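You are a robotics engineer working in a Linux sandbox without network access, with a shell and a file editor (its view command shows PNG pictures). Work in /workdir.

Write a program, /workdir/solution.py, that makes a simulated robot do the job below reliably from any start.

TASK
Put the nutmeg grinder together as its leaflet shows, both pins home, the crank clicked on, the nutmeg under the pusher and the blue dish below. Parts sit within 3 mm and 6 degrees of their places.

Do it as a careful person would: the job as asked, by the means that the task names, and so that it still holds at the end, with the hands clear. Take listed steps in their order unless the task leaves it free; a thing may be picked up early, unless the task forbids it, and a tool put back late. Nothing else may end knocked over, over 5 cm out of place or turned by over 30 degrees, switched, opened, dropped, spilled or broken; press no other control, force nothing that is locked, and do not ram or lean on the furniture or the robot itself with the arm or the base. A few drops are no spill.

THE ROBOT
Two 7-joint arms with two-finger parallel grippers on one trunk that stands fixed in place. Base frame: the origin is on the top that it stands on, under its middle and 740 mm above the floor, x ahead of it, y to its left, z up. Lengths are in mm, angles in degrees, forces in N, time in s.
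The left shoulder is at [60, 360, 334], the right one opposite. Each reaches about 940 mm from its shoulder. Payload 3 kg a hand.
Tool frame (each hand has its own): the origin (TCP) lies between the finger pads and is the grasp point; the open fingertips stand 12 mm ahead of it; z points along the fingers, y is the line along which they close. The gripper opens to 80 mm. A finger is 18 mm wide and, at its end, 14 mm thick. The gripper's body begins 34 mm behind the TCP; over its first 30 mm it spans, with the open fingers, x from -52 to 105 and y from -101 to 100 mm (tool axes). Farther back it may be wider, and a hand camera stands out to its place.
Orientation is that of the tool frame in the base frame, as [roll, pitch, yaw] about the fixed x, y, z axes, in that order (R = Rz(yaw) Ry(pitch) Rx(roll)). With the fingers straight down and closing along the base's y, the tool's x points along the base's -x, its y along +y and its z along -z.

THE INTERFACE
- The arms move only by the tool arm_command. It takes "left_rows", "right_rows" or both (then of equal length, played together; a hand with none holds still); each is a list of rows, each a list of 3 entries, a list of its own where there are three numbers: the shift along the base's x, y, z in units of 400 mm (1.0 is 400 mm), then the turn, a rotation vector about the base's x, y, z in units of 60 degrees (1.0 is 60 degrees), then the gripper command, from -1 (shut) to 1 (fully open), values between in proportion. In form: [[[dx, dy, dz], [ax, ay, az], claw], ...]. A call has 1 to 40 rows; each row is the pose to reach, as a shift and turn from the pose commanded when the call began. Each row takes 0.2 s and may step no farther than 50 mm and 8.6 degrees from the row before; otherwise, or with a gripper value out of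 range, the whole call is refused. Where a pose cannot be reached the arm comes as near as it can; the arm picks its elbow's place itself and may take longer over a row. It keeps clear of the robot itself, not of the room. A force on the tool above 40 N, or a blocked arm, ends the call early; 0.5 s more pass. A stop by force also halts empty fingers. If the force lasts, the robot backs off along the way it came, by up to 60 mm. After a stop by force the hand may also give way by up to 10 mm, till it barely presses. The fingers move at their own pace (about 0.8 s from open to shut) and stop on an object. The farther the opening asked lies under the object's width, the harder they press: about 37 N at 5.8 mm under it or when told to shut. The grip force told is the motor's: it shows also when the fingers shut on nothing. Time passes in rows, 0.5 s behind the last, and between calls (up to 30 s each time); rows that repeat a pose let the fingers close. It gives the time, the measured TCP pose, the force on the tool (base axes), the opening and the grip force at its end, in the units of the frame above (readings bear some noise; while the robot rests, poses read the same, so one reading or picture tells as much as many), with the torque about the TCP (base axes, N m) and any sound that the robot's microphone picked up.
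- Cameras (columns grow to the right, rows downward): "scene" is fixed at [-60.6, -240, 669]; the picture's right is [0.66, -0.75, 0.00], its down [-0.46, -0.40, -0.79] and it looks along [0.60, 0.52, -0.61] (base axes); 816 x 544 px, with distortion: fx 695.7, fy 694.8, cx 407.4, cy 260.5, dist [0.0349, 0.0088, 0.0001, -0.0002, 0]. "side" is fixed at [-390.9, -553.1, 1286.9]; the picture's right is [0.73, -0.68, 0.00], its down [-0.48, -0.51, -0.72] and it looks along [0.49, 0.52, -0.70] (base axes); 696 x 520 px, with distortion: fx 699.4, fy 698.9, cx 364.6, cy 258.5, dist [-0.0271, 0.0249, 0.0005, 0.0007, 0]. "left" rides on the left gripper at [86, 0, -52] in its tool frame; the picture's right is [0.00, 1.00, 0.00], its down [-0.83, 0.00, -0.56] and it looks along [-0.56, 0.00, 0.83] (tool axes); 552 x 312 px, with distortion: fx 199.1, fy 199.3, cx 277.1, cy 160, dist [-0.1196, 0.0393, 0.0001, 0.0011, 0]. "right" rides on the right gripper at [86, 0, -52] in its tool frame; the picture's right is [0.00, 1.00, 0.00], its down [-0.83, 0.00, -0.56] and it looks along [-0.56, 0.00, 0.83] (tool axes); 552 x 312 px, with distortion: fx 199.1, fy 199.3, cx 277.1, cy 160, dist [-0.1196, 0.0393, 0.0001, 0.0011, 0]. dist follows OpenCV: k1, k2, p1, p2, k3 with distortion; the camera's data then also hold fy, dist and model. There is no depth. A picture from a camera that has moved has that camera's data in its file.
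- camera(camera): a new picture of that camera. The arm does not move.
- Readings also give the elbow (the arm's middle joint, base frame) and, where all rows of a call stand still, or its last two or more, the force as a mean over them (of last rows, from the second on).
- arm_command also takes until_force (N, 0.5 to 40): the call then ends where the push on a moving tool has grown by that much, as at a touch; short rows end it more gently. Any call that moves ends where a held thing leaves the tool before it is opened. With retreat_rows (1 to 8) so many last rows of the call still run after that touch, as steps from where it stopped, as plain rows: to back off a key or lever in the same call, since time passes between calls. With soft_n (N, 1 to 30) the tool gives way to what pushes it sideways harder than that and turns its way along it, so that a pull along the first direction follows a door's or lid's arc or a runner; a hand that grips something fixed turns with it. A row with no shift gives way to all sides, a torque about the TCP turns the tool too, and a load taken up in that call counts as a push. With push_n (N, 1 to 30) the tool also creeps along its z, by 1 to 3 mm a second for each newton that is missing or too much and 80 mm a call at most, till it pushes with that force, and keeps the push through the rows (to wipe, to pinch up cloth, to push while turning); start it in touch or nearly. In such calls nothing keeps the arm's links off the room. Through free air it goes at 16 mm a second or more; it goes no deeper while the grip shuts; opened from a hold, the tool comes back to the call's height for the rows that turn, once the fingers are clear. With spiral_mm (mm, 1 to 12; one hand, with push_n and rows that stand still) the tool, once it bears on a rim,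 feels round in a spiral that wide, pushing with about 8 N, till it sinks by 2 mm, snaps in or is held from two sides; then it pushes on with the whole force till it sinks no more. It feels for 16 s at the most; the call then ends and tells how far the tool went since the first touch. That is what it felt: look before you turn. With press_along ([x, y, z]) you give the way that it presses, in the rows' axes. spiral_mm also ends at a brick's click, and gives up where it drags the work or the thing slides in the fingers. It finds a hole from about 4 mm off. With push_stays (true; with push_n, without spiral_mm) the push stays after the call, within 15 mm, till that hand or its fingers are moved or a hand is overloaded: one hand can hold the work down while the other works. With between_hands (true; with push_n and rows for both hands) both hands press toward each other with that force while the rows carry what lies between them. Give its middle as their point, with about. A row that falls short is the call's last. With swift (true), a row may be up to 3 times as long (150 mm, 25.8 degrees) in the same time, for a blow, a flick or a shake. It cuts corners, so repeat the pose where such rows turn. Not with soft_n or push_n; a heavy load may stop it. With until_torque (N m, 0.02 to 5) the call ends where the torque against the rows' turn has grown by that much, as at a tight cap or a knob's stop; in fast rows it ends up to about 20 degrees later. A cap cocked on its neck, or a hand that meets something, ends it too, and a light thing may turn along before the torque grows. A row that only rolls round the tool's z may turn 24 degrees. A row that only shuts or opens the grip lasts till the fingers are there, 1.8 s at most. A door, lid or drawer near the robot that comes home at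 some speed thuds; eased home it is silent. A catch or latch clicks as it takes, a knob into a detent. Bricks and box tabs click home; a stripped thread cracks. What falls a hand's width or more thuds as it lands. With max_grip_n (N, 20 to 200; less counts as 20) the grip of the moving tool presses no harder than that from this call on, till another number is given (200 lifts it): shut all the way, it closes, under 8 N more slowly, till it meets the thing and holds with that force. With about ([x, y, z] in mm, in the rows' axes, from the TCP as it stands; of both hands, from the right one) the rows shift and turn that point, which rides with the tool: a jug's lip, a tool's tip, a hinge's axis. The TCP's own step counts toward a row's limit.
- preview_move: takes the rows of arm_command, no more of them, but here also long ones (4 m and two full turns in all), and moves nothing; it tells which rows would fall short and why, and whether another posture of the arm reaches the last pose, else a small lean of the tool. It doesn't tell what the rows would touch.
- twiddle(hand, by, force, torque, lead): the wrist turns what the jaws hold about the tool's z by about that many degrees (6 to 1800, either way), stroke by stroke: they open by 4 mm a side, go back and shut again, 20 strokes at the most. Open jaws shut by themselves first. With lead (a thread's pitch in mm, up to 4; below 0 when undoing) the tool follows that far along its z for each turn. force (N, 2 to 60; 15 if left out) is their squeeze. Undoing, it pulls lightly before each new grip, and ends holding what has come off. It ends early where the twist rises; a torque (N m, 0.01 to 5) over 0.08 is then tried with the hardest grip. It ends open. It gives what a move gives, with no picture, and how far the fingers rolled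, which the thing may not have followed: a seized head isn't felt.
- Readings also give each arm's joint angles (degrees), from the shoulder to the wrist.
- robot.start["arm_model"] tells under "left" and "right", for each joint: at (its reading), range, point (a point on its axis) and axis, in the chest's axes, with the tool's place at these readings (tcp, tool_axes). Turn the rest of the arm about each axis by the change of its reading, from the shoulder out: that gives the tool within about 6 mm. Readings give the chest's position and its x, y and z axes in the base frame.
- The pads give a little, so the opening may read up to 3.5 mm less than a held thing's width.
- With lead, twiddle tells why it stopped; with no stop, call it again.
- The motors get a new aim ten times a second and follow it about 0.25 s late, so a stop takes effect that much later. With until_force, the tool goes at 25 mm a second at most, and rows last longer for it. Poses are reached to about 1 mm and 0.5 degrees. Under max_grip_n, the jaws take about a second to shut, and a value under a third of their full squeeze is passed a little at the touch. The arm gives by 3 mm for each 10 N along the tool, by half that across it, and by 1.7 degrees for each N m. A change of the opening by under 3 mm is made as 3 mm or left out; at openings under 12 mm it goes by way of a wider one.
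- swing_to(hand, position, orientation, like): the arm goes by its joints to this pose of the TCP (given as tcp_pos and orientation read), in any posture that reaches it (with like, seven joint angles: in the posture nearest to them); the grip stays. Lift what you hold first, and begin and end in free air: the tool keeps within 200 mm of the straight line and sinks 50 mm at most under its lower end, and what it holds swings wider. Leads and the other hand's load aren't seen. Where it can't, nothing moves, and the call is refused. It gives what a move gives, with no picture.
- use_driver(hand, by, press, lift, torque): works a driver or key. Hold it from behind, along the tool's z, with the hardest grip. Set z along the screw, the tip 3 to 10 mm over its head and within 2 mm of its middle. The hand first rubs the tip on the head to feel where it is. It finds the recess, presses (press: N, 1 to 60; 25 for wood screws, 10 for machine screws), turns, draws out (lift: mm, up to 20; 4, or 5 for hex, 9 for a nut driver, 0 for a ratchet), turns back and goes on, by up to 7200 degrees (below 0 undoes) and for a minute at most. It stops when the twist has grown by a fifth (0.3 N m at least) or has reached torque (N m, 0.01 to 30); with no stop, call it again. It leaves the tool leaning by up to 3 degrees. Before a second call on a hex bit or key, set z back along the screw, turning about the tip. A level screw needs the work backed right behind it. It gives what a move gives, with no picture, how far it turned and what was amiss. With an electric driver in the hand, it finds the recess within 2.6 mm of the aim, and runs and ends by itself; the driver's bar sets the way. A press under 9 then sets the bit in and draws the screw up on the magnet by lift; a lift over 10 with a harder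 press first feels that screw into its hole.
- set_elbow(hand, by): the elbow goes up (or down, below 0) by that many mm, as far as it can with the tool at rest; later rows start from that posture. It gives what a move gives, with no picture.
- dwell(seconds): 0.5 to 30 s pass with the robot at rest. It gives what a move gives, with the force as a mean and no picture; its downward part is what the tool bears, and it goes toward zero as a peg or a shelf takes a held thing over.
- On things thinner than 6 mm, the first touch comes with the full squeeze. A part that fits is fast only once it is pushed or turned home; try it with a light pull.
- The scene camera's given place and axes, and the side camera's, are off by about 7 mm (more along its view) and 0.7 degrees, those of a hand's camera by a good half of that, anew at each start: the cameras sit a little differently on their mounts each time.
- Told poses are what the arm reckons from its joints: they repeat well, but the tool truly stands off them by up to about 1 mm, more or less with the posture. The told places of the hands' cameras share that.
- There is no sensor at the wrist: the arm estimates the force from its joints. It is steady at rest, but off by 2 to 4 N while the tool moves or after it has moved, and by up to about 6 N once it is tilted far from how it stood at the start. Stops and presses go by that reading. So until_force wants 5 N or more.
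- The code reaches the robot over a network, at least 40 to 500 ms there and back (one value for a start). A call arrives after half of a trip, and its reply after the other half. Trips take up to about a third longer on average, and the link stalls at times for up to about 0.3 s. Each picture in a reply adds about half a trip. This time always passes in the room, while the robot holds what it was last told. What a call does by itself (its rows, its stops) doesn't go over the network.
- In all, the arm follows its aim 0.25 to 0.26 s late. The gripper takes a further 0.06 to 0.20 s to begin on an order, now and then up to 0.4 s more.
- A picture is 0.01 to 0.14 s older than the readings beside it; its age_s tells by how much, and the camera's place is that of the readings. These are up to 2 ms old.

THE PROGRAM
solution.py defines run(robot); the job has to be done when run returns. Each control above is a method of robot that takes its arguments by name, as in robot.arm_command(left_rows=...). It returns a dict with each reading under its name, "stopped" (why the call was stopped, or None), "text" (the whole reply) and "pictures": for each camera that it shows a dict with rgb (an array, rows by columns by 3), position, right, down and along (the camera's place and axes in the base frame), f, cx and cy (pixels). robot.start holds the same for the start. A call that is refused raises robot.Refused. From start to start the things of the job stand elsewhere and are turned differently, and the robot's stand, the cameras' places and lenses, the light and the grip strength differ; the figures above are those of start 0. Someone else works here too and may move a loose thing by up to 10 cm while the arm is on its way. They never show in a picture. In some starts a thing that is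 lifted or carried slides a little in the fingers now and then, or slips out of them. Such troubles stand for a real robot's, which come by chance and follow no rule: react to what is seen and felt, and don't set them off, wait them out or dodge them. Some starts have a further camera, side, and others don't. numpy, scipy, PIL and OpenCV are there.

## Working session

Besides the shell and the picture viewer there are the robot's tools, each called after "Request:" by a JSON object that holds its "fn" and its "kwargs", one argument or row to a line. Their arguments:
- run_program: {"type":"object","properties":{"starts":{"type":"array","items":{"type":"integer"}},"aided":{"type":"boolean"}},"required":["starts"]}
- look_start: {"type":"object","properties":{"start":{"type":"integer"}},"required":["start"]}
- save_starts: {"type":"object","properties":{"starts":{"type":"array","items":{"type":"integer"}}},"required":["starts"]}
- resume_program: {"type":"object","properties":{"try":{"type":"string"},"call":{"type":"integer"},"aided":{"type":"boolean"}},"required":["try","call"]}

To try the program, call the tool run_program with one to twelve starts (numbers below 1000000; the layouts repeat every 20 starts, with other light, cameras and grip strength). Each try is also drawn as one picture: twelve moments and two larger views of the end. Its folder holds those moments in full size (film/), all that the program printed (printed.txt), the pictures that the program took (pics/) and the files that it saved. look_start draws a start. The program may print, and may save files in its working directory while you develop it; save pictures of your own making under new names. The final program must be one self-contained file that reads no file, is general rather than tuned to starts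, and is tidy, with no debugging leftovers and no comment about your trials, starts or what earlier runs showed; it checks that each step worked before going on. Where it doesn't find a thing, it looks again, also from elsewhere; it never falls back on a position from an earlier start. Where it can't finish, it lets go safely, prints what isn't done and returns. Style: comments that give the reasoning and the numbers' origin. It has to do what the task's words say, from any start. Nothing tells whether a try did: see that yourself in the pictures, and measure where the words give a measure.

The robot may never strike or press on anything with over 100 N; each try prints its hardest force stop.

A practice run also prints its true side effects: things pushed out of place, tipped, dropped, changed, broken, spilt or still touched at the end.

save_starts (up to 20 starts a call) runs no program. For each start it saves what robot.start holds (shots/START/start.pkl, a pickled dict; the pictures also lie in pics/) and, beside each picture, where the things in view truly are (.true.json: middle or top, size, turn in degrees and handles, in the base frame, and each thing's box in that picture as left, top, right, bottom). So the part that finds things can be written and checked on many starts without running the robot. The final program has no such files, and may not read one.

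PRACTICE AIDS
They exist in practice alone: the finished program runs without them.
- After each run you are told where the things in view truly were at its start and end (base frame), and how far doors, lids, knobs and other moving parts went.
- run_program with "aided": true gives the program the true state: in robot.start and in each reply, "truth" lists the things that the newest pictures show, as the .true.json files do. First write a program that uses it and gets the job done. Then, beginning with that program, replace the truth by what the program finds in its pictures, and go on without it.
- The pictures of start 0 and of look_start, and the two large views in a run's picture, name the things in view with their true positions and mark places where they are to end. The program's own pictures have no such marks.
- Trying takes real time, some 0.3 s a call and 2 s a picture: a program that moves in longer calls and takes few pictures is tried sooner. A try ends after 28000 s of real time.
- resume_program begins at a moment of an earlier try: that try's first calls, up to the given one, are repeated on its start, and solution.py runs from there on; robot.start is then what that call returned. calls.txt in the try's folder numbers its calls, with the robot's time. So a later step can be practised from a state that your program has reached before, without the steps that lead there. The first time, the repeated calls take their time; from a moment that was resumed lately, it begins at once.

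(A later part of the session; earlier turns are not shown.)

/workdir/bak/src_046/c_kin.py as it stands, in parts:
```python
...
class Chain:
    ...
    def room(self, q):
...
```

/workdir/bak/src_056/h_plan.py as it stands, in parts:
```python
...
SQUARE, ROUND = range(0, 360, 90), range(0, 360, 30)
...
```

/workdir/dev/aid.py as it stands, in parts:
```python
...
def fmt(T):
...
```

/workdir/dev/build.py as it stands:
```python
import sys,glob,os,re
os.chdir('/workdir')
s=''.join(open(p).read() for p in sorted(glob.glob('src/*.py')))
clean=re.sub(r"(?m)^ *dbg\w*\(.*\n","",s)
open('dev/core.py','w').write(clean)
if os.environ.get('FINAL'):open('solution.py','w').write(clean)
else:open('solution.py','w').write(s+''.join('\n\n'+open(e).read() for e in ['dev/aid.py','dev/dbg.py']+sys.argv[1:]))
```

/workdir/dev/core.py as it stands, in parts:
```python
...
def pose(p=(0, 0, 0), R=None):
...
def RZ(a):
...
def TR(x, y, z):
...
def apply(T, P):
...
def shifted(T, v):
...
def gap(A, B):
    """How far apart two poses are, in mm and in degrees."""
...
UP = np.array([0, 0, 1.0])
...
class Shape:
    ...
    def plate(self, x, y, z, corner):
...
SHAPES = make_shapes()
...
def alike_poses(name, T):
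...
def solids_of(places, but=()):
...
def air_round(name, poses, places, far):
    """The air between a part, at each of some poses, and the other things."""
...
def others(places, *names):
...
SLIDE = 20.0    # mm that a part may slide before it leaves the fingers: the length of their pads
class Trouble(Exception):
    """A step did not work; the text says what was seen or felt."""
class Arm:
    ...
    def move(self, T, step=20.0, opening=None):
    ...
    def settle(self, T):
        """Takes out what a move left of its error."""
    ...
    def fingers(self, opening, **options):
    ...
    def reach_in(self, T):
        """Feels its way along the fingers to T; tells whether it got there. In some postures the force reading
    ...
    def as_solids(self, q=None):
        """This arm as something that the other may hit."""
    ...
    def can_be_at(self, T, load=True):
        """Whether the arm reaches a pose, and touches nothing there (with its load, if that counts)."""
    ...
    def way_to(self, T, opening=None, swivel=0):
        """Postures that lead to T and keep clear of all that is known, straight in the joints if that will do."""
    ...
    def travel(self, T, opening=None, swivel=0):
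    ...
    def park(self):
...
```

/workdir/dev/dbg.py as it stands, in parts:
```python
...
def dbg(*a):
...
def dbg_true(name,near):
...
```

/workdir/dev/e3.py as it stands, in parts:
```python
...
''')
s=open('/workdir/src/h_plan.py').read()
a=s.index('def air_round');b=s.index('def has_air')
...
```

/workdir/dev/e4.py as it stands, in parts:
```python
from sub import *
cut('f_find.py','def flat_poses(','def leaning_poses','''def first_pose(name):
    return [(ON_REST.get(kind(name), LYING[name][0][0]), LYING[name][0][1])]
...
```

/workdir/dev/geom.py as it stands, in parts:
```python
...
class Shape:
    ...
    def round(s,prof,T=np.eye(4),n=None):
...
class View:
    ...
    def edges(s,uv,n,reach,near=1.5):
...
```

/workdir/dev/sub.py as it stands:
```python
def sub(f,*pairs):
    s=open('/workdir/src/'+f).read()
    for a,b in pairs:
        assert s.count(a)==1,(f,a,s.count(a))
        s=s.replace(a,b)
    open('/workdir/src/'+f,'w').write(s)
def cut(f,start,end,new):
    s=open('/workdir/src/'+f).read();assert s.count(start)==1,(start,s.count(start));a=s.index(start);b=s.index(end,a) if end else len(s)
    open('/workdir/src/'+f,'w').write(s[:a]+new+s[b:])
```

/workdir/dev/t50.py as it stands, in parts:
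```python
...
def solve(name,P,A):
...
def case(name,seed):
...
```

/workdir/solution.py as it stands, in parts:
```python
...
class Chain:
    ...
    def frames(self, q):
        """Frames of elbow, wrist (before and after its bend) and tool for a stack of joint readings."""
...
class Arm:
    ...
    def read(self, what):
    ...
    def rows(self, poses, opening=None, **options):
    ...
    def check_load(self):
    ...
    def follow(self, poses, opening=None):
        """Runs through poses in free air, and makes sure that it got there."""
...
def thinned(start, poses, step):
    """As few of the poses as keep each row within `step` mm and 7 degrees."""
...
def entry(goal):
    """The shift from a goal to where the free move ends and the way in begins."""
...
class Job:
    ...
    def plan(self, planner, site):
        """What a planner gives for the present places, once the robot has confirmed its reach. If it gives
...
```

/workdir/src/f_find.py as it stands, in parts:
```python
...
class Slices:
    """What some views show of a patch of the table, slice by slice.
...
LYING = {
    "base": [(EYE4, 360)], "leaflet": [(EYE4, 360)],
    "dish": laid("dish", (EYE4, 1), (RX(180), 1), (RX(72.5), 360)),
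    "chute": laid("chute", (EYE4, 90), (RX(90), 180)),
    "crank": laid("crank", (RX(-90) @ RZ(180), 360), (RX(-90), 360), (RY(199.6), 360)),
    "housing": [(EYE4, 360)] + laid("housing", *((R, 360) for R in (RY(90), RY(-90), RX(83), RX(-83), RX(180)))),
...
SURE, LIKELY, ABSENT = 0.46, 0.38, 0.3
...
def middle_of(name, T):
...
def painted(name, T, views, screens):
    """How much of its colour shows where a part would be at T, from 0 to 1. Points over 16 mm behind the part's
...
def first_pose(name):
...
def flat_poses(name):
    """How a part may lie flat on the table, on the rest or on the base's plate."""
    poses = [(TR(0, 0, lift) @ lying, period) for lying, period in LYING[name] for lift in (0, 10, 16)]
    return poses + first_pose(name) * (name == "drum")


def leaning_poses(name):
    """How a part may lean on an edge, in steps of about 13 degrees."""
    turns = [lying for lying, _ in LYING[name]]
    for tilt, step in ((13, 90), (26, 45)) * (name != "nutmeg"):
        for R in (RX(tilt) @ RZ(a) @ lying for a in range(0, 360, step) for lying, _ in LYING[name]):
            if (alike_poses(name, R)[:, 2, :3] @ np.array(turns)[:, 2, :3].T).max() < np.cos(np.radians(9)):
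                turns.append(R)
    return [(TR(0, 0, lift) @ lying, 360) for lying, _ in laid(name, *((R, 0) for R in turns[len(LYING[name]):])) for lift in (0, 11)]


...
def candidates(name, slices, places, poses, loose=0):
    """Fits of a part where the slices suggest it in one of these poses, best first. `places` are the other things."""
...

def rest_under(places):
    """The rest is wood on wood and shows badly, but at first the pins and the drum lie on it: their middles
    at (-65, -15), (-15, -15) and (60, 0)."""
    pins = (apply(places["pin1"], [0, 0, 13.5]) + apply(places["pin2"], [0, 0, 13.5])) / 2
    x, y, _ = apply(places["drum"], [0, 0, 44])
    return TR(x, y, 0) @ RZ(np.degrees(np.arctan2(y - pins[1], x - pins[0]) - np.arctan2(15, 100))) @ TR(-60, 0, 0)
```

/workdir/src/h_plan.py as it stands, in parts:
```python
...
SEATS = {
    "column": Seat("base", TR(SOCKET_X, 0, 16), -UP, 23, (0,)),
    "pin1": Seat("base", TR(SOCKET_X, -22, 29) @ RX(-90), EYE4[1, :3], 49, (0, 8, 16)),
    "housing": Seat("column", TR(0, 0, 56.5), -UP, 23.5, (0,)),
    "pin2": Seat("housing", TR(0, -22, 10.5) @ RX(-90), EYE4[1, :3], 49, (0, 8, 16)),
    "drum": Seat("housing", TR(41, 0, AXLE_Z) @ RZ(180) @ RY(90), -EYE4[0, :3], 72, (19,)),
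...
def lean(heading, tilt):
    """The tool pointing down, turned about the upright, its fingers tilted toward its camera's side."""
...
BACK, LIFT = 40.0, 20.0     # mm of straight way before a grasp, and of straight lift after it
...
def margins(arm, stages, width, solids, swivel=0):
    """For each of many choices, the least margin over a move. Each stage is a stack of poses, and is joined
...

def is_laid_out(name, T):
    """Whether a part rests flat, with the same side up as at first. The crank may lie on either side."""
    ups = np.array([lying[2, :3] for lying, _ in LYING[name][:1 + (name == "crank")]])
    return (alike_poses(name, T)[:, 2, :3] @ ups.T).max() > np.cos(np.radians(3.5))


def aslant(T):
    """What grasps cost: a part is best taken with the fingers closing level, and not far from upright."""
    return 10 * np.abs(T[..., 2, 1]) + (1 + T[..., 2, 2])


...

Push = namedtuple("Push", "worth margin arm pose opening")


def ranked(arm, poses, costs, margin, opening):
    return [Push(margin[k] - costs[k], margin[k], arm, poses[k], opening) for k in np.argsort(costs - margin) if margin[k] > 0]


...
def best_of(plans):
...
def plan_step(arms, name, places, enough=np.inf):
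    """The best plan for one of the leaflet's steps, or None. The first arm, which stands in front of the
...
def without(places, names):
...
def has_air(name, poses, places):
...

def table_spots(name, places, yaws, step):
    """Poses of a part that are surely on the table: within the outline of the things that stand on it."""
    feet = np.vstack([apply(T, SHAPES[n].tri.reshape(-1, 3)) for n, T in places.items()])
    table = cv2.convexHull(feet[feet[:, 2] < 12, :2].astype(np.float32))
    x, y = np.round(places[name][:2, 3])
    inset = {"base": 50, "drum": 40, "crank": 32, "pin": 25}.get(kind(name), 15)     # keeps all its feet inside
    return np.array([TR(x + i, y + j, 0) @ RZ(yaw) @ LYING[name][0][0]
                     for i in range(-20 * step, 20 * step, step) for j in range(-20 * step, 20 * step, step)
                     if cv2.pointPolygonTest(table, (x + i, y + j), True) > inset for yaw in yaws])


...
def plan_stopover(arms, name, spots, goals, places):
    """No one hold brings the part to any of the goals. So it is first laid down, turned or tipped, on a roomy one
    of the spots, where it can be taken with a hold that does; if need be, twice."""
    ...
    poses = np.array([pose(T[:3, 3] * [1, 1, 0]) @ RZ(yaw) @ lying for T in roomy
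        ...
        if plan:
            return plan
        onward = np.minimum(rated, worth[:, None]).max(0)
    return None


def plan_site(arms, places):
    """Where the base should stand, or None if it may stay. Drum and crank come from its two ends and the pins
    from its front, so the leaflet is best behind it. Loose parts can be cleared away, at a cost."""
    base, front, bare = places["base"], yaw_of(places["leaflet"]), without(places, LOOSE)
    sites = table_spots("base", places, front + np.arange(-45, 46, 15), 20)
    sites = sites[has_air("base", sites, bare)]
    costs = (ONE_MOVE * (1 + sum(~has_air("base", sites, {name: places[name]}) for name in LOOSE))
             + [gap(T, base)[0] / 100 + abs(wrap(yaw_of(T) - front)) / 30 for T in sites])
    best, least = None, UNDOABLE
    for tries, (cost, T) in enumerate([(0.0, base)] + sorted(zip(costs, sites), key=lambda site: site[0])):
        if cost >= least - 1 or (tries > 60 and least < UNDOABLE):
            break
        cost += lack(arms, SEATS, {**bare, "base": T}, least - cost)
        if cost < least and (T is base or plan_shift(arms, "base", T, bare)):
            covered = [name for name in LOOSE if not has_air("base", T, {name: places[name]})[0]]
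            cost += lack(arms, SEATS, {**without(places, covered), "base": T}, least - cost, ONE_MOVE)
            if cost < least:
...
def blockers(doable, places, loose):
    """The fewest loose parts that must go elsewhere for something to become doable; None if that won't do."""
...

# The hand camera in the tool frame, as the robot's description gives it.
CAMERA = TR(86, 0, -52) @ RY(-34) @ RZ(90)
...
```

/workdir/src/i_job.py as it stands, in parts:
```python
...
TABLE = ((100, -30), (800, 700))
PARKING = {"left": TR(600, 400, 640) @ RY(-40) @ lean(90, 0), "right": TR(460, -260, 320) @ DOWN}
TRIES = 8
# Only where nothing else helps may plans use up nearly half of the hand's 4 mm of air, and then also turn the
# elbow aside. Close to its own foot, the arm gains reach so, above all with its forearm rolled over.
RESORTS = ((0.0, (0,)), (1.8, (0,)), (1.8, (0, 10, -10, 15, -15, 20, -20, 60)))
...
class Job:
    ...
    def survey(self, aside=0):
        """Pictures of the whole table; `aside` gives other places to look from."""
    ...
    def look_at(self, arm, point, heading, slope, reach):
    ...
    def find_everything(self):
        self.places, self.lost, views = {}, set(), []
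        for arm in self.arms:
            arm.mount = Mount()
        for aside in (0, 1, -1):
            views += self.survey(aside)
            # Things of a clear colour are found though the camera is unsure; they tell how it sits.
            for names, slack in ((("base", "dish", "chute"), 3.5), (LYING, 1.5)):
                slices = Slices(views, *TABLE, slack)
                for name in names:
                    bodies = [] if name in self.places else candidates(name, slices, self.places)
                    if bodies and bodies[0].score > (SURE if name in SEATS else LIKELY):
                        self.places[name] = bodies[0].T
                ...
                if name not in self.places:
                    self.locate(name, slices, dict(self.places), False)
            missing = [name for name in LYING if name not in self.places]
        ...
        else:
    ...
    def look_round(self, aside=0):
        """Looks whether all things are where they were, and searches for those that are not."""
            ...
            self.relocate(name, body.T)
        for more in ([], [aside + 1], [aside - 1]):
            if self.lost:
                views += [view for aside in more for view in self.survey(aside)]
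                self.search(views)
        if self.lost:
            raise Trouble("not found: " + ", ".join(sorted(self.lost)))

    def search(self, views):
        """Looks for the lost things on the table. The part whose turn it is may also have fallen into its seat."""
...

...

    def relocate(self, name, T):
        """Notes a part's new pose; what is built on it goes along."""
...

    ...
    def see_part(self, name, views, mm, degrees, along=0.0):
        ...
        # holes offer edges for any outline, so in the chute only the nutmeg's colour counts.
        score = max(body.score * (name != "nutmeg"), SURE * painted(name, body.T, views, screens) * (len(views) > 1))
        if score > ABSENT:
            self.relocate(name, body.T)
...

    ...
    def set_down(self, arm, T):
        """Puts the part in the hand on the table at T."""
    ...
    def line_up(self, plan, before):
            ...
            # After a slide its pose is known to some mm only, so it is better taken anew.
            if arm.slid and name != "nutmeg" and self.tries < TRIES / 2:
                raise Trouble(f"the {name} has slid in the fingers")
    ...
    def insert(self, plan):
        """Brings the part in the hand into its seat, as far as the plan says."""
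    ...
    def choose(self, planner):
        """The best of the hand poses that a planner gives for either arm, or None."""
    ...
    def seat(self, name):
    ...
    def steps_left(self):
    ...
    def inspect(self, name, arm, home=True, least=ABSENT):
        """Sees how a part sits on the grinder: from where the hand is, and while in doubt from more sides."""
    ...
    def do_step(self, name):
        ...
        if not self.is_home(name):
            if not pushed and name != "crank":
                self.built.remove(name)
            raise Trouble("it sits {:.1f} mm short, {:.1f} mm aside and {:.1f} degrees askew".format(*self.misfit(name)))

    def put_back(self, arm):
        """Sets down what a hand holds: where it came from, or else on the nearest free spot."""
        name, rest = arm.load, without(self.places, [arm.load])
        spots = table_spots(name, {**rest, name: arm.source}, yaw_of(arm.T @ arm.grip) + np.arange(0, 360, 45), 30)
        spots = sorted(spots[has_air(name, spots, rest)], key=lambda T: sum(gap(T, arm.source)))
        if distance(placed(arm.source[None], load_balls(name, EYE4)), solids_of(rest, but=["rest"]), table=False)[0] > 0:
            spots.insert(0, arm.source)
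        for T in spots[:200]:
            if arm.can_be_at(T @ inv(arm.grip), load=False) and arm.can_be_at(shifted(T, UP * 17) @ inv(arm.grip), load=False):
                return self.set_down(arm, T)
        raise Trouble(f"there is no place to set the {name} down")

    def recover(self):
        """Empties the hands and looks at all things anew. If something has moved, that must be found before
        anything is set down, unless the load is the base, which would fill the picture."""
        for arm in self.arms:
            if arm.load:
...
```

```bash
cd /workdir/dev; cat > e5.py <<'EOF'
from sub import *
sub('f_find.py',
('''    poses = [(TR(0, 0, lift) @ lying, period) for lying, period in LYING[name] for lift in (0, 10, 16)]
    return poses + first_pose(name) * (name == "drum")''',
'''    poses = [(TR(0, 0, lift) @ lying, period) for lying, period in LYING[name] for lift in (0, 10, 16)]
    return poses[:1] if name == "base" else poses + first_pose(name) * (name == "drum")'''),
('''* (name != "nutmeg"):
        for R in''','''* (name not in ("base", "nutmeg")):
        for R in'''),
('''def rest_under(places):''',
'''def recognised(name, slices, places, fallen):
    """The best fit of a part in close pictures, or None. A leaning pose has more freedom to suit chance edges,
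    so it has to fit better than a flat one."""
    flat = [body for body in candidates(name, slices, places, (flat_poses if fallen else first_pose)(name))[:1]
            if body.score > LIKELY]
    if fallen and not (flat and flat[0].score > SURE and air_round(name, flat[0].T, places, 6)[0] > 5):
        for body in candidates(name, slices, places, leaning_poses(name), 4)[:1]:
            if body.score - 0.03 > max([0.4] + [other.score for other in flat]):
                return body
    return flat[0] if flat else None


def nearest_rest(name, T):
    """The pose over the origin in which a part comes to rest, if it is let go turned as it is at T."""
    poses = np.vstack([alike_poses(name, lying) for lying, _ in LYING[name]])
    return poses[(poses[:, 2, :3] @ T[2, :3]).argmax()]


def rest_under(places):'''))
cut('h_plan.py','def is_laid_out','def aslant','''def is_laid_out(name, T):
    """Whether a part rests flat on the table, or as it did on the rest, with the same side up as at first. The crank
    may lie on either side."""
    levels = np.array([lying[2] for lying, _ in LYING[name][:1 + (name == "crank")] + first_pose(name)])
    return (np.abs(alike_poses(name, T)[:, None, 2] - levels) < [0.06, 0.06, 0.06, 1]).all(2).any()


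''')
sub('h_plan.py',
('def table_spots(name, places, yaws, step):','def table_spots(name, places, yaws, step, lying=None):'),
('''    return np.array([TR(x + i, y + j, 0) @ RZ(yaw) @ LYING[name][0][0]''','''    return np.array([TR(x + i, y + j, 0) @ RZ(yaw) @ (LYING[name][0][0] if lying is None else lying)'''))
sub('i_job.py',
('TRIES = 8\n','TRIES = 12\n'),
('''else candidates(name, slices, self.places)
''','''else candidates(name, slices, self.places, first_pose(name))
'''),
('''                    self.locate(name, slices, dict(self.places), False)''',
 '''                    self.locate(name, candidates(name, slices, self.places, first_pose(name)), dict(self.places), aside)'''),
('''        for more in ([], [aside + 1], [aside - 1]):
            if self.lost:
                views += [view for aside in more for view in self.survey(aside)]
                self.search(views)
''','''        for more in (0, 1, -1):
            if self.lost:
                views += self.survey(aside + more) if more else []
                self.search(views, aside + more, bool(more))
'''),
('''self.tries < TRIES / 2:''','''self.tries < 5:'''),
)
cut('i_job.py','    def search(self, views):','    def relocate','''    def search(self, views, aside, thorough):
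        """Looks for the lost things on the table. The part whose turn it is may also have fallen into its seat."""
        slices = Slices(views, *TABLE, 1.5)
        for name in sorted(self.lost):
            known = without(self.places, [*self.lost, *(self.built if name == "base" else [])])
            bodies = candidates(name, slices, known, flat_poses(name))
            bodies += candidates(name, slices, known, leaning_poses(name), 4)[:8] if thorough else []
            if self.locate(name, sorted(bodies, key=lambda body: -body.score), known, aside):
                self.lost.remove(name)
            elif [name] == self.steps_left()[:1] and np.hypot(*(self.seat(name) - self.places[name])[:2, 3]) < 50:
                self.lost.remove(name)
                self.built.append(name)
                last, self.places[name] = self.places[name], self.seat(name)
                try:
                    self.inspect(name, self.left, least=LIKELY)
                except Trouble:
                    self.places[name] = last

    def locate(self, name, bodies, known, aside):
        """Looks from three sides at the places where a part seemed to be from afar, and under that where it was
        lost, till it shows well near one of them. Notes its pose and tells whether it did."""
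        before, tried, fallen = dict(self.places), [], name in self.lost
        spots = [body.T for body in bodies if body.score > 0.25]
        if fallen:
            last = pose(middle_of(name, self.places[name]) * [1, 1, 0]) @ LYING[name][0][0]
            spots.insert(int(bool(bodies) and bodies[0].score > LIKELY), last)
        dbg("locate", name, [(round(float(b.score), 2), middle_of(name, b.T).round().tolist()) for b in bodies[:4]])
        while spots and len(tried) < 4:
            T = spots.pop(0)
            point = middle_of(name, T)
            if any(np.linalg.norm(point - other) < 40 for other in tried):
                continue
            tried.append(point)
            self.relocate(name, T)      # so that the hand keeps clear of it
            views = [view for heading, slope in ((160, 55), (90, 70), (20, 55))
                     for view in self.look_at(self.left, point, heading + 25 * aside, slope, 200)]
            body = views and recognised(name, Slices(views, point[:2] - 120, point[:2] + 120, 1.5), known, fallen)
            dbg("  close", point.round(), len(views), body and (round(float(body.score), 2), middle_of(name, body.T).round().tolist()))
            dbg_true(name, point)
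            if body and np.linalg.norm(middle_of(name, body.T) - point) < 50:
                self.relocate(name, body.T)
                dbg("refound", name, fmt(body.T))
                return True
            spots = [body.T] + spots if body else spots
        self.places = before
        return False

''')
cut('i_job.py','    def put_back','    def recover','''    def put_back(self, arm):
        """Sets down what a hand holds: where it came from, or else on the nearest free spot."""
        name, rest = arm.load, without(self.places, [arm.load])
        spots = table_spots(name, {**rest, name: arm.source}, ROUND, 30, nearest_rest(name, arm.source))
        spots = sorted(spots[has_air(name, spots, rest)], key=lambda T: sum(gap(T, arm.source)))
        if is_laid_out(name, arm.source) and air_round(name, arm.source, without(rest, ["rest"]), 1)[0] > 0:
            spots.insert(0, arm.source)
        arm.other.park()
        for T in spots[:300]:
            tool = T @ inv(arm.grip)
            high = shifted(tool, UP * (17 + SLIDE))
            if arm.can_be_at(tool, load=False) and arm.can_be_at(high) and arm.way_to(high) is not None:
                return self.set_down(arm, T)
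        raise Trouble(f"there is no place to set the {name} down")

''')
sub('i_job.py',
('''        for arm in self.arms:
            if arm.load:
                if self.lost and arm.load != "base":
                    self.look_round()
                self.put_back(arm)
''','''        for arm in self.arms:
            if arm.load:
                if self.lost and arm.load != "base":
                    self.look_round()
                self.put_back(arm)
'''),
('''        score = max(body.score * (name != "nutmeg"), SURE * painted(name, body.T, views, screens) * (len(views) > 1))
''','''        colour = painted(name, body.T, views, screens)
        score = max(body.score - {"nutmeg": 1, "drum": 0.2 * (1 - colour)}.get(name, 0), SURE * colour * (len(views) > 1))
'''))
EOF
python3 e5.py; cd ..; grep -h "  part drum" runs/05[3-6]*/dbg.txt | awk '{print $(NF-2),$(NF-1),$NF}' | sort -k3 -n | awk 'NR%6==1' | head -40; cat dev/t45.py dev/ds.py
```

```text
0.15 371 0.0
0.43 12 0.0
0.67 254 1.0
from ds import *
for s in list(runs())[int(sys.argv[1])::int(sys.argv[2])]:
    m=Mount();V=survey(s,m);P=truth(s);calibrate(P,m,V,(8,4));B=calibrate(P,m,V,(3,));S=Slices(V,*TABLE,1.5);o=[];t=time.time()
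    for n in LYING:
        if n in('pin2','leaflet'):continue
        gs=sorted([g for ly,per in LYING[n] for g in S.guesses(n,ly,per,12,solids_of(P,but=['rest'] if n in('pin1','drum') else []))],key=lambda g:-g[0])[:8]
        sc=[(b.score,g,b.points,b.T) for g,T in gs for b in[fitted(n,T,V,others(P,n),4,2)] if b.points>30]
        f=max(sc,key=lambda x:x[0],default=(0,0,0,EYE4));o.append(f'{n[:3]}{B[n].score*100:.0f}/{f[0]*100:.0f}'+(f'@{f[3][0,3]:.0f},{f[3][1,3]:.0f}' if f[0]>.4 else ''))
    print(s,*o,f'{time.time()-t:.0f}s',flush=True)
# survey data set: truth and six views per start
from rp import *
C20=pickle.load(open('/workdir/dev/cal20.pkl','rb'))
def truth(s):
    P=truth_places([t for t in pickle.load(open(C20[s%20][0]+'/truth.pkl','rb')) if t['centre'][0]>100]);P['housing']=P['housing']@TR(2,0,0);return P
def runs():
    out={}
    for s in range(20):out[s]=C20[s][0]
    for d in sorted(glob.glob('/workdir/runs/0[5-9]*_start*')+glob.glob('/workdir/runs/1*_start*')):
        s=int(d.split('start')[1])
        if s>=20 and s not in out and len(glob.glob(d+'/pics/*_left.png'))>6:out[s]=d
    return out
def survey(s,m,n=6):
    d=runs()[s];b=os.path.basename(d);return [view(p,m) for p in pics(f'{int(b[:3])}_{s}')[:n]]
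def calibrate(places,m,views,reaches):
    bodies={n:resting(n,T,3,3) for n,T in places.items() if n!='leaflet'};m.forget();fit(list(bodies.values()),views,reaches,learn=True);places.update({n:b.T for n,b in bodies.items()})
    return bodies
```

```bash
cd /workdir/dev; cat t50.py; cat ../src/a_geom.py | sed -n 1,102p
```

```text
# offline: random fallen poses, can the planner bring the step about?
from t9 import *
import random
SITES=pickle.load(open('sites.pkl','rb')) if __import__('os').path.exists('sites.pkl') else {}
def fallen(name,P,rng):
    seat=P[SEATS[name].taker]@SEATS[name].pose
    for _ in range(500):
        t=rng.random();p=middle_of(name,P[name])*(1-t)+seat[:3,3]*t+rng.normal(size=3)*35
        f=rng.integers(len(LYING[name]));T=TR(p[0],p[1],0)@RZ(rng.random()*360)@LYING[name][f][0]
        for lift in(0,10.5,16.5):
            S=TR(0,0,lift)@T;b=placed(S[None],load_balls(name,EYE4));b[...,3]=0
            if distance(b,solids_of(P,but=[name]),table=False)[0]>-0.7:
                if lift==0 or distance(np.r_[p[:2],lift-4,0][None,None],solids_of(P,but=[name]),table=False)[0]<0:return S,f,lift
                break
def solve(name,P,A):
    o=[];steps=list(SEATS)[list(SEATS).index(name):];pl=lambda P:plan_step(A,name,P)
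    for k,r in enumerate(RESORTS):
        for a in A:a.daring,a.swivels=r
        for _ in range(6):
            if pl(P):return True,o
            p=plan_aside(A,pl,P,steps,P['base'])
            if not p:break
            o.append(f'{p.name[:4]}:{desc(p)}'+'!'*k+('' if is_laid_out(p.name,p.goal.pose) else '~'));P[p.name]=p.goal.pose
    return False,o
def case(name,seed):
    rng=np.random.default_rng(seed+1000*list(SEATS).index(name));s=int(rng.choice(list(SITES)));_,L,R=world(s);P=built_up_to(name,SITES[s])
    T,f,lift=fallen(name,P,rng);P[name]=T;L.job.places=P;return s,P,(L,R),f,lift
if __name__=='__main__':
  if sys.argv[1]=='sites':
    for s in map(int,sys.argv[2:]):
        P,L,R=world(s);sim(s,P,L,R);pickle.dump(P,open(f'site_{s}.pkl','wb'))
  else:
    for name in sys.argv[3:]:
      for seed in range(int(sys.argv[1]),int(sys.argv[2])):
        s,P,A,f,lift=case(name,seed);t=time.time();m=middle_of(name,P[name]);b=apply(inv(P['base']),m).round();air=air_round(name,P[name],without(P,['rest']),99)[0]
        ok,o=solve(name,P,A);print('ok  ' if ok else 'FAIL',name,seed,'s',s,'face',f,'lift',lift,m[:2].round(),'base',b[:2],'air',round(air),o,round(time.time()-t),'s',flush=True)
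"""Assembles the nutmeg grinder as its leaflet shows."""
from collections import namedtuple
from contextlib import suppress
from functools import lru_cache
from itertools import islice

import cv2
import numpy as np
from numpy.linalg import inv
from scipy.spatial.transform import Rotation

# ---------------------------------------------------------------------------
# Poses: 4x4 matrices, in mm and degrees
# ---------------------------------------------------------------------------


def unit(v):
    v = np.asarray(v, float)
    return v / (np.linalg.norm(v, axis=-1, keepdims=True) + 1e-12)


def pose(p=(0, 0, 0), R=None):
    T = np.eye(4)
    T[:3, 3] = p
    if R is not None:
        T[:3, :3] = R
    return T


def twist(v):
    """The pose of a shift (first three numbers) and a rotation vector (last three)."""
    return pose(v[:3], Rotation.from_rotvec(np.array(v[3:], float), degrees=True).as_matrix())


def untwist(T):
    return np.r_[T[:3, 3], Rotation.from_matrix(T[:3, :3]).as_rotvec(degrees=True)]


def turn(axis, angle):
    """Turns about the x, y or z axis (0, 1, 2); an array of angles gives a stack of poses."""
    a = np.radians(angle)
    T = np.zeros(np.shape(a) + (4, 4)) + np.eye(4)
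    i, j = (axis + 1) % 3, (axis + 2) % 3
    T[..., i, i] = T[..., j, j] = np.cos(a)
    T[..., j, i], T[..., i, j] = np.sin(a), -np.sin(a)
    return T


def RX(a):
    return turn(0, a)


def RY(a):
    return turn(1, a)


def RZ(a):
    return turn(2, a)


def TR(x, y, z):
    return pose((x, y, z))


def apply(T, P):
    return np.asarray(P) @ T[:3, :3].T + T[:3, 3]


def shifted(T, v):
    return pose(v) @ T


def yaw_of(T):
    return np.degrees(np.arctan2(T[1, 0], T[0, 0]))


def angle_about(axis, u, v):
    """The angle (radians) from u to v about an axis that is square to both."""
    return np.arctan2((np.cross(u, v) * axis).sum(-1), (u * v).sum(-1))


def wrap(a, period=360):
    return (a + period / 2) % period - period / 2


def gap(A, B):
    """How far apart two poses are, in mm and in degrees."""
    d = untwist(inv(A) @ B)
    return np.linalg.norm(d[:3]), np.linalg.norm(d[3:])


def line(A, B, step=20.0, angle=5.0):
    """Poses on the straight way from A (left out) to B."""
    mm, deg = gap(A, B)
    n = max(1, int(np.ceil(max(mm / step, deg / angle))))
    spin = untwist(inv(A) @ B) * [0, 0, 0, 1, 1, 1]
    return [shifted(A @ twist(spin * k / n), (B[:3, 3] - A[:3, 3]) * k / n) for k in range(1, n + 1)]


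EYE4 = np.eye(4)
UP = np.array([0, 0, 1.0])
DOWN = RY(180)      # the tool with its fingers down, closing along y, the camera on the -x side
```

```bash
cd /workdir/dev; cat > e6.py <<'EOF'
from sub import *
sub('h_plan.py',
('''Push = namedtuple("Push", "worth margin arm pose opening")


def ranked(arm, poses, costs, margin, opening):
    return [Push(margin[k] - costs[k], margin[k], arm, poses[k], opening) for k in np.argsort(costs - margin) if margin[k] > 0]
''','''Push = namedtuple("Push", "worth margin arm pose opening way")


def ranked(arm, poses, costs, margin, opening, way=None):
    return [Push(margin[k] - costs[k], margin[k], arm, poses[k], opening, way) for k in np.argsort(costs - margin) if margin[k] > 0]
'''),
('''def table_spots(name, places, yaws, step, lying=None):
    """Poses of a part that are surely on the table: within the outline of the things that stand on it."""
    feet = np.vstack([apply(T, SHAPES[n].tri.reshape(-1, 3)) for n, T in places.items()])
    table = cv2.convexHull(feet[feet[:, 2] < 12, :2].astype(np.float32))
    x, y = np.round(places[name][:2, 3])
''','''def table_outline(places):
    """The table's edges don't show well, but it surely reaches as far as the things that stand on it."""
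    feet = np.vstack([apply(T, SHAPES[name].tri.reshape(-1, 3)) for name, T in places.items()])
    return cv2.convexHull(feet[feet[:, 2] < 12, :2].astype(np.float32))


def table_spots(name, places, yaws, step, lying=None):
    """Poses of a part that are surely on the table."""
    table, (x, y) = table_outline(places), np.round(places[name][:2, 3])
'''),
('''# The hand camera in the tool frame, as''','''NUDGE = 70.0    # mm; so far from the tower, a hand gets at any part


def plan_nudges(arm, name, places):
    """All ways for the shut fingers to slide a part toward more room. They come down 20 mm behind it, since their
    tips measure 17 mm from the middle to a corner, and pass 3 mm over the table, the rest or the base's plate."""
    T, pushes, table = places[name], [], table_outline(places)
    solids = solids_of(places, but=[name]) + arm.other.as_solids(arm.other.parked)
    middle = middle_of(name, T)
    points = apply(T, SHAPES[name].edges[:, :3]) - middle
    for way in RZ(np.arange(0, 360, 20))[:, :3, 0]:
        air = air_round(name, [shifted(T, way * k + UP) for k in (0, 20, 45, NUDGE)], places, 80)
        if air[1:].min() < min(air[0], 0) - 1 or cv2.pointPolygonTest(table, (middle + way * NUDGE)[:2].tolist(), True) < 0:
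            continue
        behind = middle * [1, 1, 0] + way * ((points @ way)[np.abs(points @ np.cross(UP, way)) < 17].min() - 20)
        choices = [(pose(behind + UP * (floor + 3 + 9 * abs(np.sin(np.radians(tilt))))) @ lean(heading, tilt) @ TR(0, 0, -12),
                    floor / 4 + abs(tilt) / 30 - air[-1] / 4)
                   for floor in (0, 10, 16) if floor < middle[2] for heading in ROUND for tilt in range(-24, 55, 13)]
        S, costs = (np.array(column) for column in zip(*choices))
        stages = [S, S @ TR(0, 0, -BACK), pose(way * (NUDGE + 5)) @ S, pose(way * (NUDGE + 5)) @ S @ TR(0, 0, -BACK)]
        margin = np.minimum(margins(arm, stages, 0, solids), margins(arm, stages[:2], 0, SHAPES[name].solids and solids_of({name: T})))
        pushes += ranked(arm, S, costs, margin, 0, way)
    return pushes


# The hand camera in the tool frame, as'''))
sub('h_plan.py',('SHAPES[name].solids and solids_of','solids_of'))
sub('i_job.py',
('''                    return plan
        raise Trouble("the hands have no room for it")
''','''                    return plan
        for name in blockers(planner, self.places, self.steps_left()) or ():
            self.nudge(name)
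        raise Trouble("the hands have no room for it")

    def nudge(self, name):
        """Slides a part out of a corner where no hand can take it. It may turn or topple on the way, so it has to
        be found anew."""
        push = self.choose(lambda arm: plan_nudges(arm, name, self.places))
        dbg("nudge", name, push and (push.arm.hand, round(push.margin, 1), fmt(push.pose), push.way.round(1)))
        if push:
            arm = push.arm
            arm.travel(push.pose @ TR(0, 0, -BACK), 0)
            arm.settle(push.pose @ TR(0, 0, -BACK))
            if arm.reach_in(push.pose):
                arm.push(push.way, NUDGE + 5, 9)
                self.places[name] = shifted(self.places[name], (arm.T - push.pose)[:3, 3])
            self.lost.add(name)
            arm.move(arm.T @ TR(0, 0, -BACK), 8)
            raise Trouble(f"the {name} lay where no hand could take it")
'''),
('''            if not pushed and name != "crank":
                self.built.remove(name)
''','''            # A loose part is taken out and put in anew, unless it bears others.
            if not pushed and name != "crank" and all(SEATS[other].taker != name for other in self.built[1:]):
                self.built.remove(name)
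'''),
('''        for arm in self.arms:
            if arm.load:
                if self.lost and arm.load != "base":
''','''        for arm in self.arms:
            # A part that has slipped lies somewhere under the fingers.
            back = arm.T @ TR(0, 0, -BACK)
            if not arm.load and not arm.swivel and arm.T[2, 3] < 150 and arm.can_be_at(back):
                arm.move(back, 8)
        for arm in self.arms:
            if arm.load:
                if self.lost and arm.load != "base":
'''))
EOF
python3 e6.py; cd ..; python3 dev/build.py; cd dev; cat > t54.py <<'EOF'
from t50 import *
for name in sys.argv[3:]:
  for seed in range(int(sys.argv[1]),int(sys.argv[2])):
    s,P,A,f,lift=case(name,seed);t=time.time();m=middle_of(name,P[name]);b=apply(inv(P['base']),m).round();air=air_round(name,P[name],without(P,['rest']),99)[0]
    if air>25:continue
    log=[]
    for k in range(3):
        ok,o=solve(name,P,A);log+=o
        if ok:break
        steps=list(SEATS)[list(SEATS).index(name):];push=None
        for n in blockers(lambda P:plan_step(A,name,P),P,steps) or ():
            for r in(0,1):
                for a in A:a.daring,a.swivels=RESORTS[r]
                push=best_of(p for a in A for p in plan_nudges(a,n,P))
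                if push:break
            if push:P[n]=shifted(P[n],push.way*NUDGE);P[n][2,3]-=lift*(k==0);log.append(f'NUDGE {n} {push.arm.hand} {push.margin:.1f} {(inv(P["base"])[:3,:3]@push.way).round(1)[:2]} z{push.pose[2,3]:.0f}');break
        if not push:break
    print('ok  ' if ok else 'FAIL',name,seed,'s',s,'face',f,'lift',lift,m[:2].round(),'base',b[:2],'air',round(air),log,round(time.time()-t),'s',flush=True)
EOF
export OMP_NUM_THREADS=1 OPENBLAS_NUM_THREADS=1; (timeout 560 python3 t54.py 0 8 pin1 housing drum chute dish > o1.txt 2>&1 &) ; timeout 560 python3 t54.py 0 8 column pin2 crank nutmeg pusher > o2.txt 2>&1; sleep 5; cut -c1-230 o1.txt o2.txt
```

```text
FAIL pin1 0 s 4 face 1 lift 16.5 [446. 311.] base [50.  2.] air 0 ['NUDGE pin1 left 5.8 [-0.4 -0.9] z34', 'NUDGE pin1 left 5.5 [-0.9 -0.4] z34', 'NUDGE pin1 left 7.3 [-0.8  0.6] z28'] 335 s
ok   pin1 2 s 12 face 0 lift 10.5 [465. 268.] base [  22. -113.] air 0 ['pin1:1/t10'] 4 s
ok   pin1 4 s 14 face 0 lift 10.5 [375. 204.] base [ -76. -152.] air 15 ['pin1:1/t10'] 3 s
ok   pin1 5 s 8 face 1 lift 0 [414. 393.] base [-21. -83.] air 20 ['pin1:0/t20', 'pin1:0/t10'] 17 s
ok   pin1 6 s 10 face 0 lift 16.5 [431. 361.] base [-10. -28.] air 0 ['pin1:0/t20'] 2 s
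ok   pin1 7 s 1 face 1 lift 10.5 [430. 250.] base [  23. -188.] air 18 ['hous:1/t50', 'NUDGE pin1 left 1.1 [-0.8  0.6] z34', 'pin1:8/t60!!~', 'pin1:0/t20!!'] 179 s
ok   column 0 s 17 face 0 lift 0 [315. 266.] base [-121.   -9.] air 24 [] 0 s
ok   column 1 s 9 face 2 lift 0 [313. 241.] base [-125.  -48.] air 9 ['colu:6/t30~', 'colu:7/t50'] 11 s
ok   column 3 s 16 face 0 lift 0 [336. 249.] base [-57. -89.] air 17 [] 0 s
ok   column 4 s 14 face 2 lift 0 [251. 354.] base [-203.   -4.] air 21 ['colu:4/t50'] 2 s
ok   column 7 s 18 face 2 lift 0 [262. 243.] base [-108.  -79.] air 13 ['colu:1/t50'] 2 s
FAIL pin2 0 s 15 face 1 lift 0 [392. 282.] base [-13. -68.] air 3 [] 88 s
ok   pin2 1 s 6 face 1 lift 16.5 [427. 333.] base [11. 19.] air 0 ['pin2:0/t20!'] 22 s
ok   pin2 2 s 9 face 1 lift 0 [459. 224.] base [ 19. -78.] air 12 ['pin2:7/t50!~', 'pin2:4/t20!'] 51 s
ok   pin2 3 s 19 face 0 lift 0 [456. 306.] base [ -10. -106.] air 14 ['drum:6/t38', 'NUDGE pin2 left 8.0 [-1.  0.] z18', 'pin2:1/t10!!', 'pin2:2/t15!!'] 158 s
ok   pin2 5 s 11 face 0 lift 16.5 [390. 238.] base [22.  2.] air 0 ['pin2:4/t45'] 4 s
ok   pin2 6 s 2 face 0 lift 10.5 [437. 215.] base [  52. -111.] air 25 ['pin2:0/t30'] 3 s
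```

```bash
cd /workdir; export OMP_NUM_THREADS=1 OPENBLAS_NUM_THREADS=1; for f in runs/0[3-5][0-5]_*/printed.txt runs/0[34][6-9]_*/printed.txt; do grep -H "slip\|slid\|not where\|not found" $f | head -3; done | cut -c1-150 | head -50; ls runs | wc -l; (cd dev; timeout 1500 python3 t54.py 0 8 housing drum chute > o1.txt 2>&1 &  timeout 1500 python3 t54.py 0 8 dish crank nutmeg pusher > o2.txt 2>&1 &) 
```

```text
runs/030_start0/printed.txt:Not finished: the pin1 has slid too far in the fingers
runs/030_start4/printed.txt:Not finished: the grinder is not where it was
runs/031_start1/printed.txt:Not finished: not found: rest
runs/031_start2/printed.txt:Not finished: the crank slipped out of the fingers
runs/033_start4/printed.txt:Not finished: the housing is not where it was
runs/040_start2/printed.txt:pin2: the grinder is not where it was
runs/040_start2/printed.txt:drum: the grinder is not where it was
runs/040_start2/printed.txt:drum: the grinder is not where it was
runs/040_start7/printed.txt:making room: the chute slipped out of the fingers
runs/041_start0/printed.txt:nutmeg: the nutmeg has slid in the fingers
runs/041_start2/printed.txt:column: the column has slid in the fingers
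runs/041_start2/printed.txt:column: the column has slid in the fingers
runs/041_start2/printed.txt:column: the column is not where it was set down
runs/041_start5/printed.txt:column: not where it was: housing
runs/041_start5/printed.txt:nutmeg: the nutmeg has slid in the fingers
runs/041_start7/printed.txt:housing: the housing slipped out of the fingers
runs/042_start6/printed.txt:nutmeg: the nutmeg has slid in the fingers
runs/043_start6/printed.txt:nutmeg: the nutmeg has slid in the fingers
runs/043_start6/printed.txt:pusher: the pusher has slid in the fingers
runs/043_start6/printed.txt:pusher: the pusher has slid in the fingers
runs/045_start10/printed.txt:drum: not found: drum
runs/045_start10/printed.txt:drum: not found: drum
runs/045_start10/printed.txt:drum: not found: drum
runs/051_start13/printed.txt:chute: not where it was: base
runs/051_start5/printed.txt:pin1: the pin1 has slid in the fingers
runs/051_start5/printed.txt:dish: the dish slipped out of the fingers
runs/054_start20/printed.txt:housing: not where it was: housing
runs/054_start21/printed.txt:pin1: the pin1 has slid in the fingers
runs/054_start21/printed.txt:housing: the housing has slid in the fingers
runs/054_start21/printed.txt:housing: the housing slipped out of the fingers
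runs/054_start23/printed.txt:looking: not found: column
runs/054_start23/printed.txt:looking: not found: column
runs/054_start23/printed.txt:looking: not found: column
runs/054_start24/printed.txt:housing: the housing slipped out of the fingers
runs/054_start24/printed.txt:dish: the dish has slid in the fingers
runs/054_start25/printed.txt:column: the column has slid in the fingers
runs/054_start25/printed.txt:crank: the crank has slid in the fingers
runs/054_start25/printed.txt:pusher: the pusher has slid in the fingers
runs/054_start26/printed.txt:drum: the drum has slid in the fingers
runs/054_start26/printed.txt:crank: not where it was: crank
runs/054_start26/printed.txt:crank: the crank has slid in the fingers
runs/054_start29/printed.txt:pusher: not found: pusher
runs/054_start29/printed.txt:pusher: not found: pusher
runs/054_start29/printed.txt:pusher: not found: pusher
runs/046_start15/printed.txt:chute: not where it was: chute
runs/046_start7/printed.txt:making room: not where it was: chute
runs/046_start7/printed.txt:crank: the crank slipped out of the fingers
runs/046_start7/printed.txt:crank: the crank has slid in the fingers
runs/047_start8/printed.txt:housing: not where it was: housing
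124
```

```bash
cd /workdir; for r in 031_2 040_7 041_7 051_5 054_21 054_24 046_7; do f=runs/${r%_*}_start${r#*_}/dbg.txt; echo == $r; [ -f $f ] && grep -B7 -A3 "slipped" $f | cut -c1-170 | head -14; done; ls runs/054_start24; cat dev/build.py dev/aid.py
```

```text
== 031_2
== 040_7
  grip 35.6 [ 0.3  1.4 -0.8]
   elbow left [-31.   2.  27.  -0. -17.   1.  12.] 144.3
   elbow left [-31.   2.  27.  -0. -17.   1.  12.] 145.3
  [look 12 call 62 t 145]
  load chute [ 0.1  0.  -0.4  0.1  0.1 -0. ] 0.66 152 loose [ 0.4  0.  -0.7  0.2  0.2 -0. ] 0.67 35.6
     truth-mine [-0.1  0.3 -0.3] truth in tool [-2.  -0.1 11.1]
   stop: arm_command stopped in row 4 (left hand): the held thing left the tool; the commanded pose is now the measured one
TROUBLE making room the chute slipped out of the fingers 63
   elbow left [-43.  -5.  42.  -1.  10.   3. -11.] 150.2
   elbow left [-30.  -2.  29.  -0.   6.   2.  -7.] 151.6
  [look 13 call 66 t 152]
== 041_7
  [look 31 call 178 t 306]
  before [ 0.6 -0.3  0.  -0.  -0.  -0.3] 0.5 307
  grip 44.9 [-1.9  3.5 -2.1]
  [look 32 call 187 t 318]
  load housing [ 0.   0.3 -0.5 -0.1 -0.  -0. ] 0.25 206 loose [ -1.9  -0.4  -0.9   0.3 -21.9   0.2] 0.31 44.2 
     truth-mine [ -1.8   1.4 -20.3] truth in tool [-46.6  -0.2  37. ]
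   stop: arm_command stopped in row 15 (left hand): the held thing left the tool; the commanded pose is now the measured one
TROUBLE housing the housing slipped out of the fingers 188
  [look 33 call 190 t 325]
  [look 34 call 192 t 329]
  [look 35 call 195 t 334]
== 051_5
  [look 127 call 722 t 1088]
  before [ 0.   0.5 -0.  -0.   0.  -0. ] 0.41 135
  grip 54.0 [-0.2 -2.7  1.1] [   2.1   45.8    7.    95.   -17.3   68.8 -191.5]
  [look 128 call 730 t 1097]
  load dish [-0.4 -0.2 -0.6 -0.1 -0.2  0.1] 0.42 119 54.0
     truth-mine [-0.1 -0.8 -0.7] truth in tool [ 5.8  0.7 17.2]
   stop: arm_command stopped in row 4 (left hand): the held thing left the tool; the commanded pose is now the measured one
TROUBLE dish the dish slipped out of the fingers 731
  [look 129 call 735 t 1106]
  [look 130 call 738 t 1111]
  [look 131 call 741 t 1116]
== 054_21
== 054_24
== 046_7
     truth-mine [ 0.2 -0.1 -0.2] truth in tool [ -8.1 -27.4   3.6]
  [look 74 call 420 t 671]
  stayed 0.73 64 
  load crank [ 0.  -0.  -0.1  0.4 -0.1 -0.2] 0.44 99 26.6
     truth-mine [ 0.1 -0.1  0. ] truth in tool [ -7.9 -27.4   3.3]
   way right 8 26
   stop: arm_command stopped in row 11 (right hand): the held thing left the tool; the commanded pose is now the measured one
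TROUBLE crank the crank slipped out of the fingers 421
  [look 75 call 425 t 688]
  [look 76 call 427 t 692]
  [look 77 call 430 t 697]
--
take crank left 1.0 0 [240.3, 284.8, 16.6] [179.8, -30.4, 171.9] -> [278.5, 214.6, 17.0] [-180.0, -30.0, -90.0]
  [look 98 call 519 t 879]
calls.txt
film
film.png
pics
printed.txt
solution.py
import sys,glob,os,re
os.chdir('/workdir')
s=''.join(open(p).read() for p in sorted(glob.glob('src/*.py')))
clean=re.sub(r"(?m)^ *dbg\w*\(.*\n","",s)
open('dev/core.py','w').write(clean)
if os.environ.get('FINAL'):open('solution.py','w').write(clean)
else:open('solution.py','w').write(s+''.join('\n\n'+open(e).read() for e in ['dev/aid.py','dev/dbg.py']+sys.argv[1:]))
def truth_places(things):
    out={};pins=[]
    for t in things:
        c=np.array(t['centre']);n=t['name'];y=t['yaw']
        if 'pin' in n:pins.append(TR(*c)@RZ(y)@RX(-90)@TR(0,0,-13.5))
        elif 'grating' in n:out['drum']=TR(*c)@RZ(y-20)@RY(90)@TR(0,0,-44)
        elif 'crank' in n:out['crank']=TR(*c)@RZ(y+180)@RX(90)@TR(-28,0,2)
        elif 'leaflet' in n:out['leaflet']=TR(c[0],c[1],0)@RZ(y)@TR(0,-96.5,0)
        else:
            for k in('base','column','housing','chute','pusher','dish','nutmeg','rest'):
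                if k in n:out[k]=TR(c[0],c[1],0)@RZ(y)
    for k,T in zip(('pin1','pin2'),sorted(pins,key=lambda T:T[0,3])):out[k]=T
    return out
def fmt(T):
    return f"{np.round(T[:3,3],1).tolist()} {np.round(Rotation.from_matrix(T[:3,:3]).as_euler('xyz',degrees=True),1).tolist()}"
def overlay(v,things,z=2):
    im=cv2.resize(v.rgb[:,:,::-1],None,fx=z,fy=z,interpolation=cv2.INTER_CUBIC)
    for i,(sh,T) in enumerate(things):
        P,uv,n=v.outline(sh,T,[t for j,t in enumerate(things) if j!=i],True)
        for u in (uv+.5)*z-.5:cv2.circle(im,(int(round(u[0])),int(round(u[1]))),1 if z>1 else 0,(0,255,0),-1)
    return im
```

```bash
cd /workdir; cat > dev/drop.py <<'EOF'
# dev only: lets go of some parts once on their way to the seat
import random
_rng=random.Random(int(_time.time()*1000));DROP={n for n in SEATS if _rng.random()<DROP_P}
_insert=Job.insert
def _insert2(self,plan):
    arm=plan.arm
    if plan.name in DROP:
        DROP.remove(plan.name);T=shifted(plan.goal.pose@inv(arm.grip),entry(plan.goal));arm.other.park();high=shifted(T,UP*SLIDE);T=high if arm.can_be_at(high) else T
        way=arm.way_to(T)
        if way is not None and not arm.swivel:
            poses=thinned(arm.T,list(arm.chain.frames(way)[3]),25);k=0 if _rng.random()<0.3 else _rng.randrange(min(len(poses),15))+1
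            arm.follow(poses[:k]);dbg('DROP',plan.name,k,len(poses),middle_of(plan.name,arm.T@arm.grip).round())
            arm.rows([arm.T]*3,arm.held_width+6);self.reply['stopped']='left the tool';arm.check_load()
    return _insert(self,plan)
Job.insert=_insert2
EOF
echo "DROP_P=0.3" > dev/p3.py; python3 dev/build.py dev/p3.py dev/drop.py; python3 -c "import ast;ast.parse(open('solution.py').read())"; cp -r src bak/src_057
```

```text
(no output)
```

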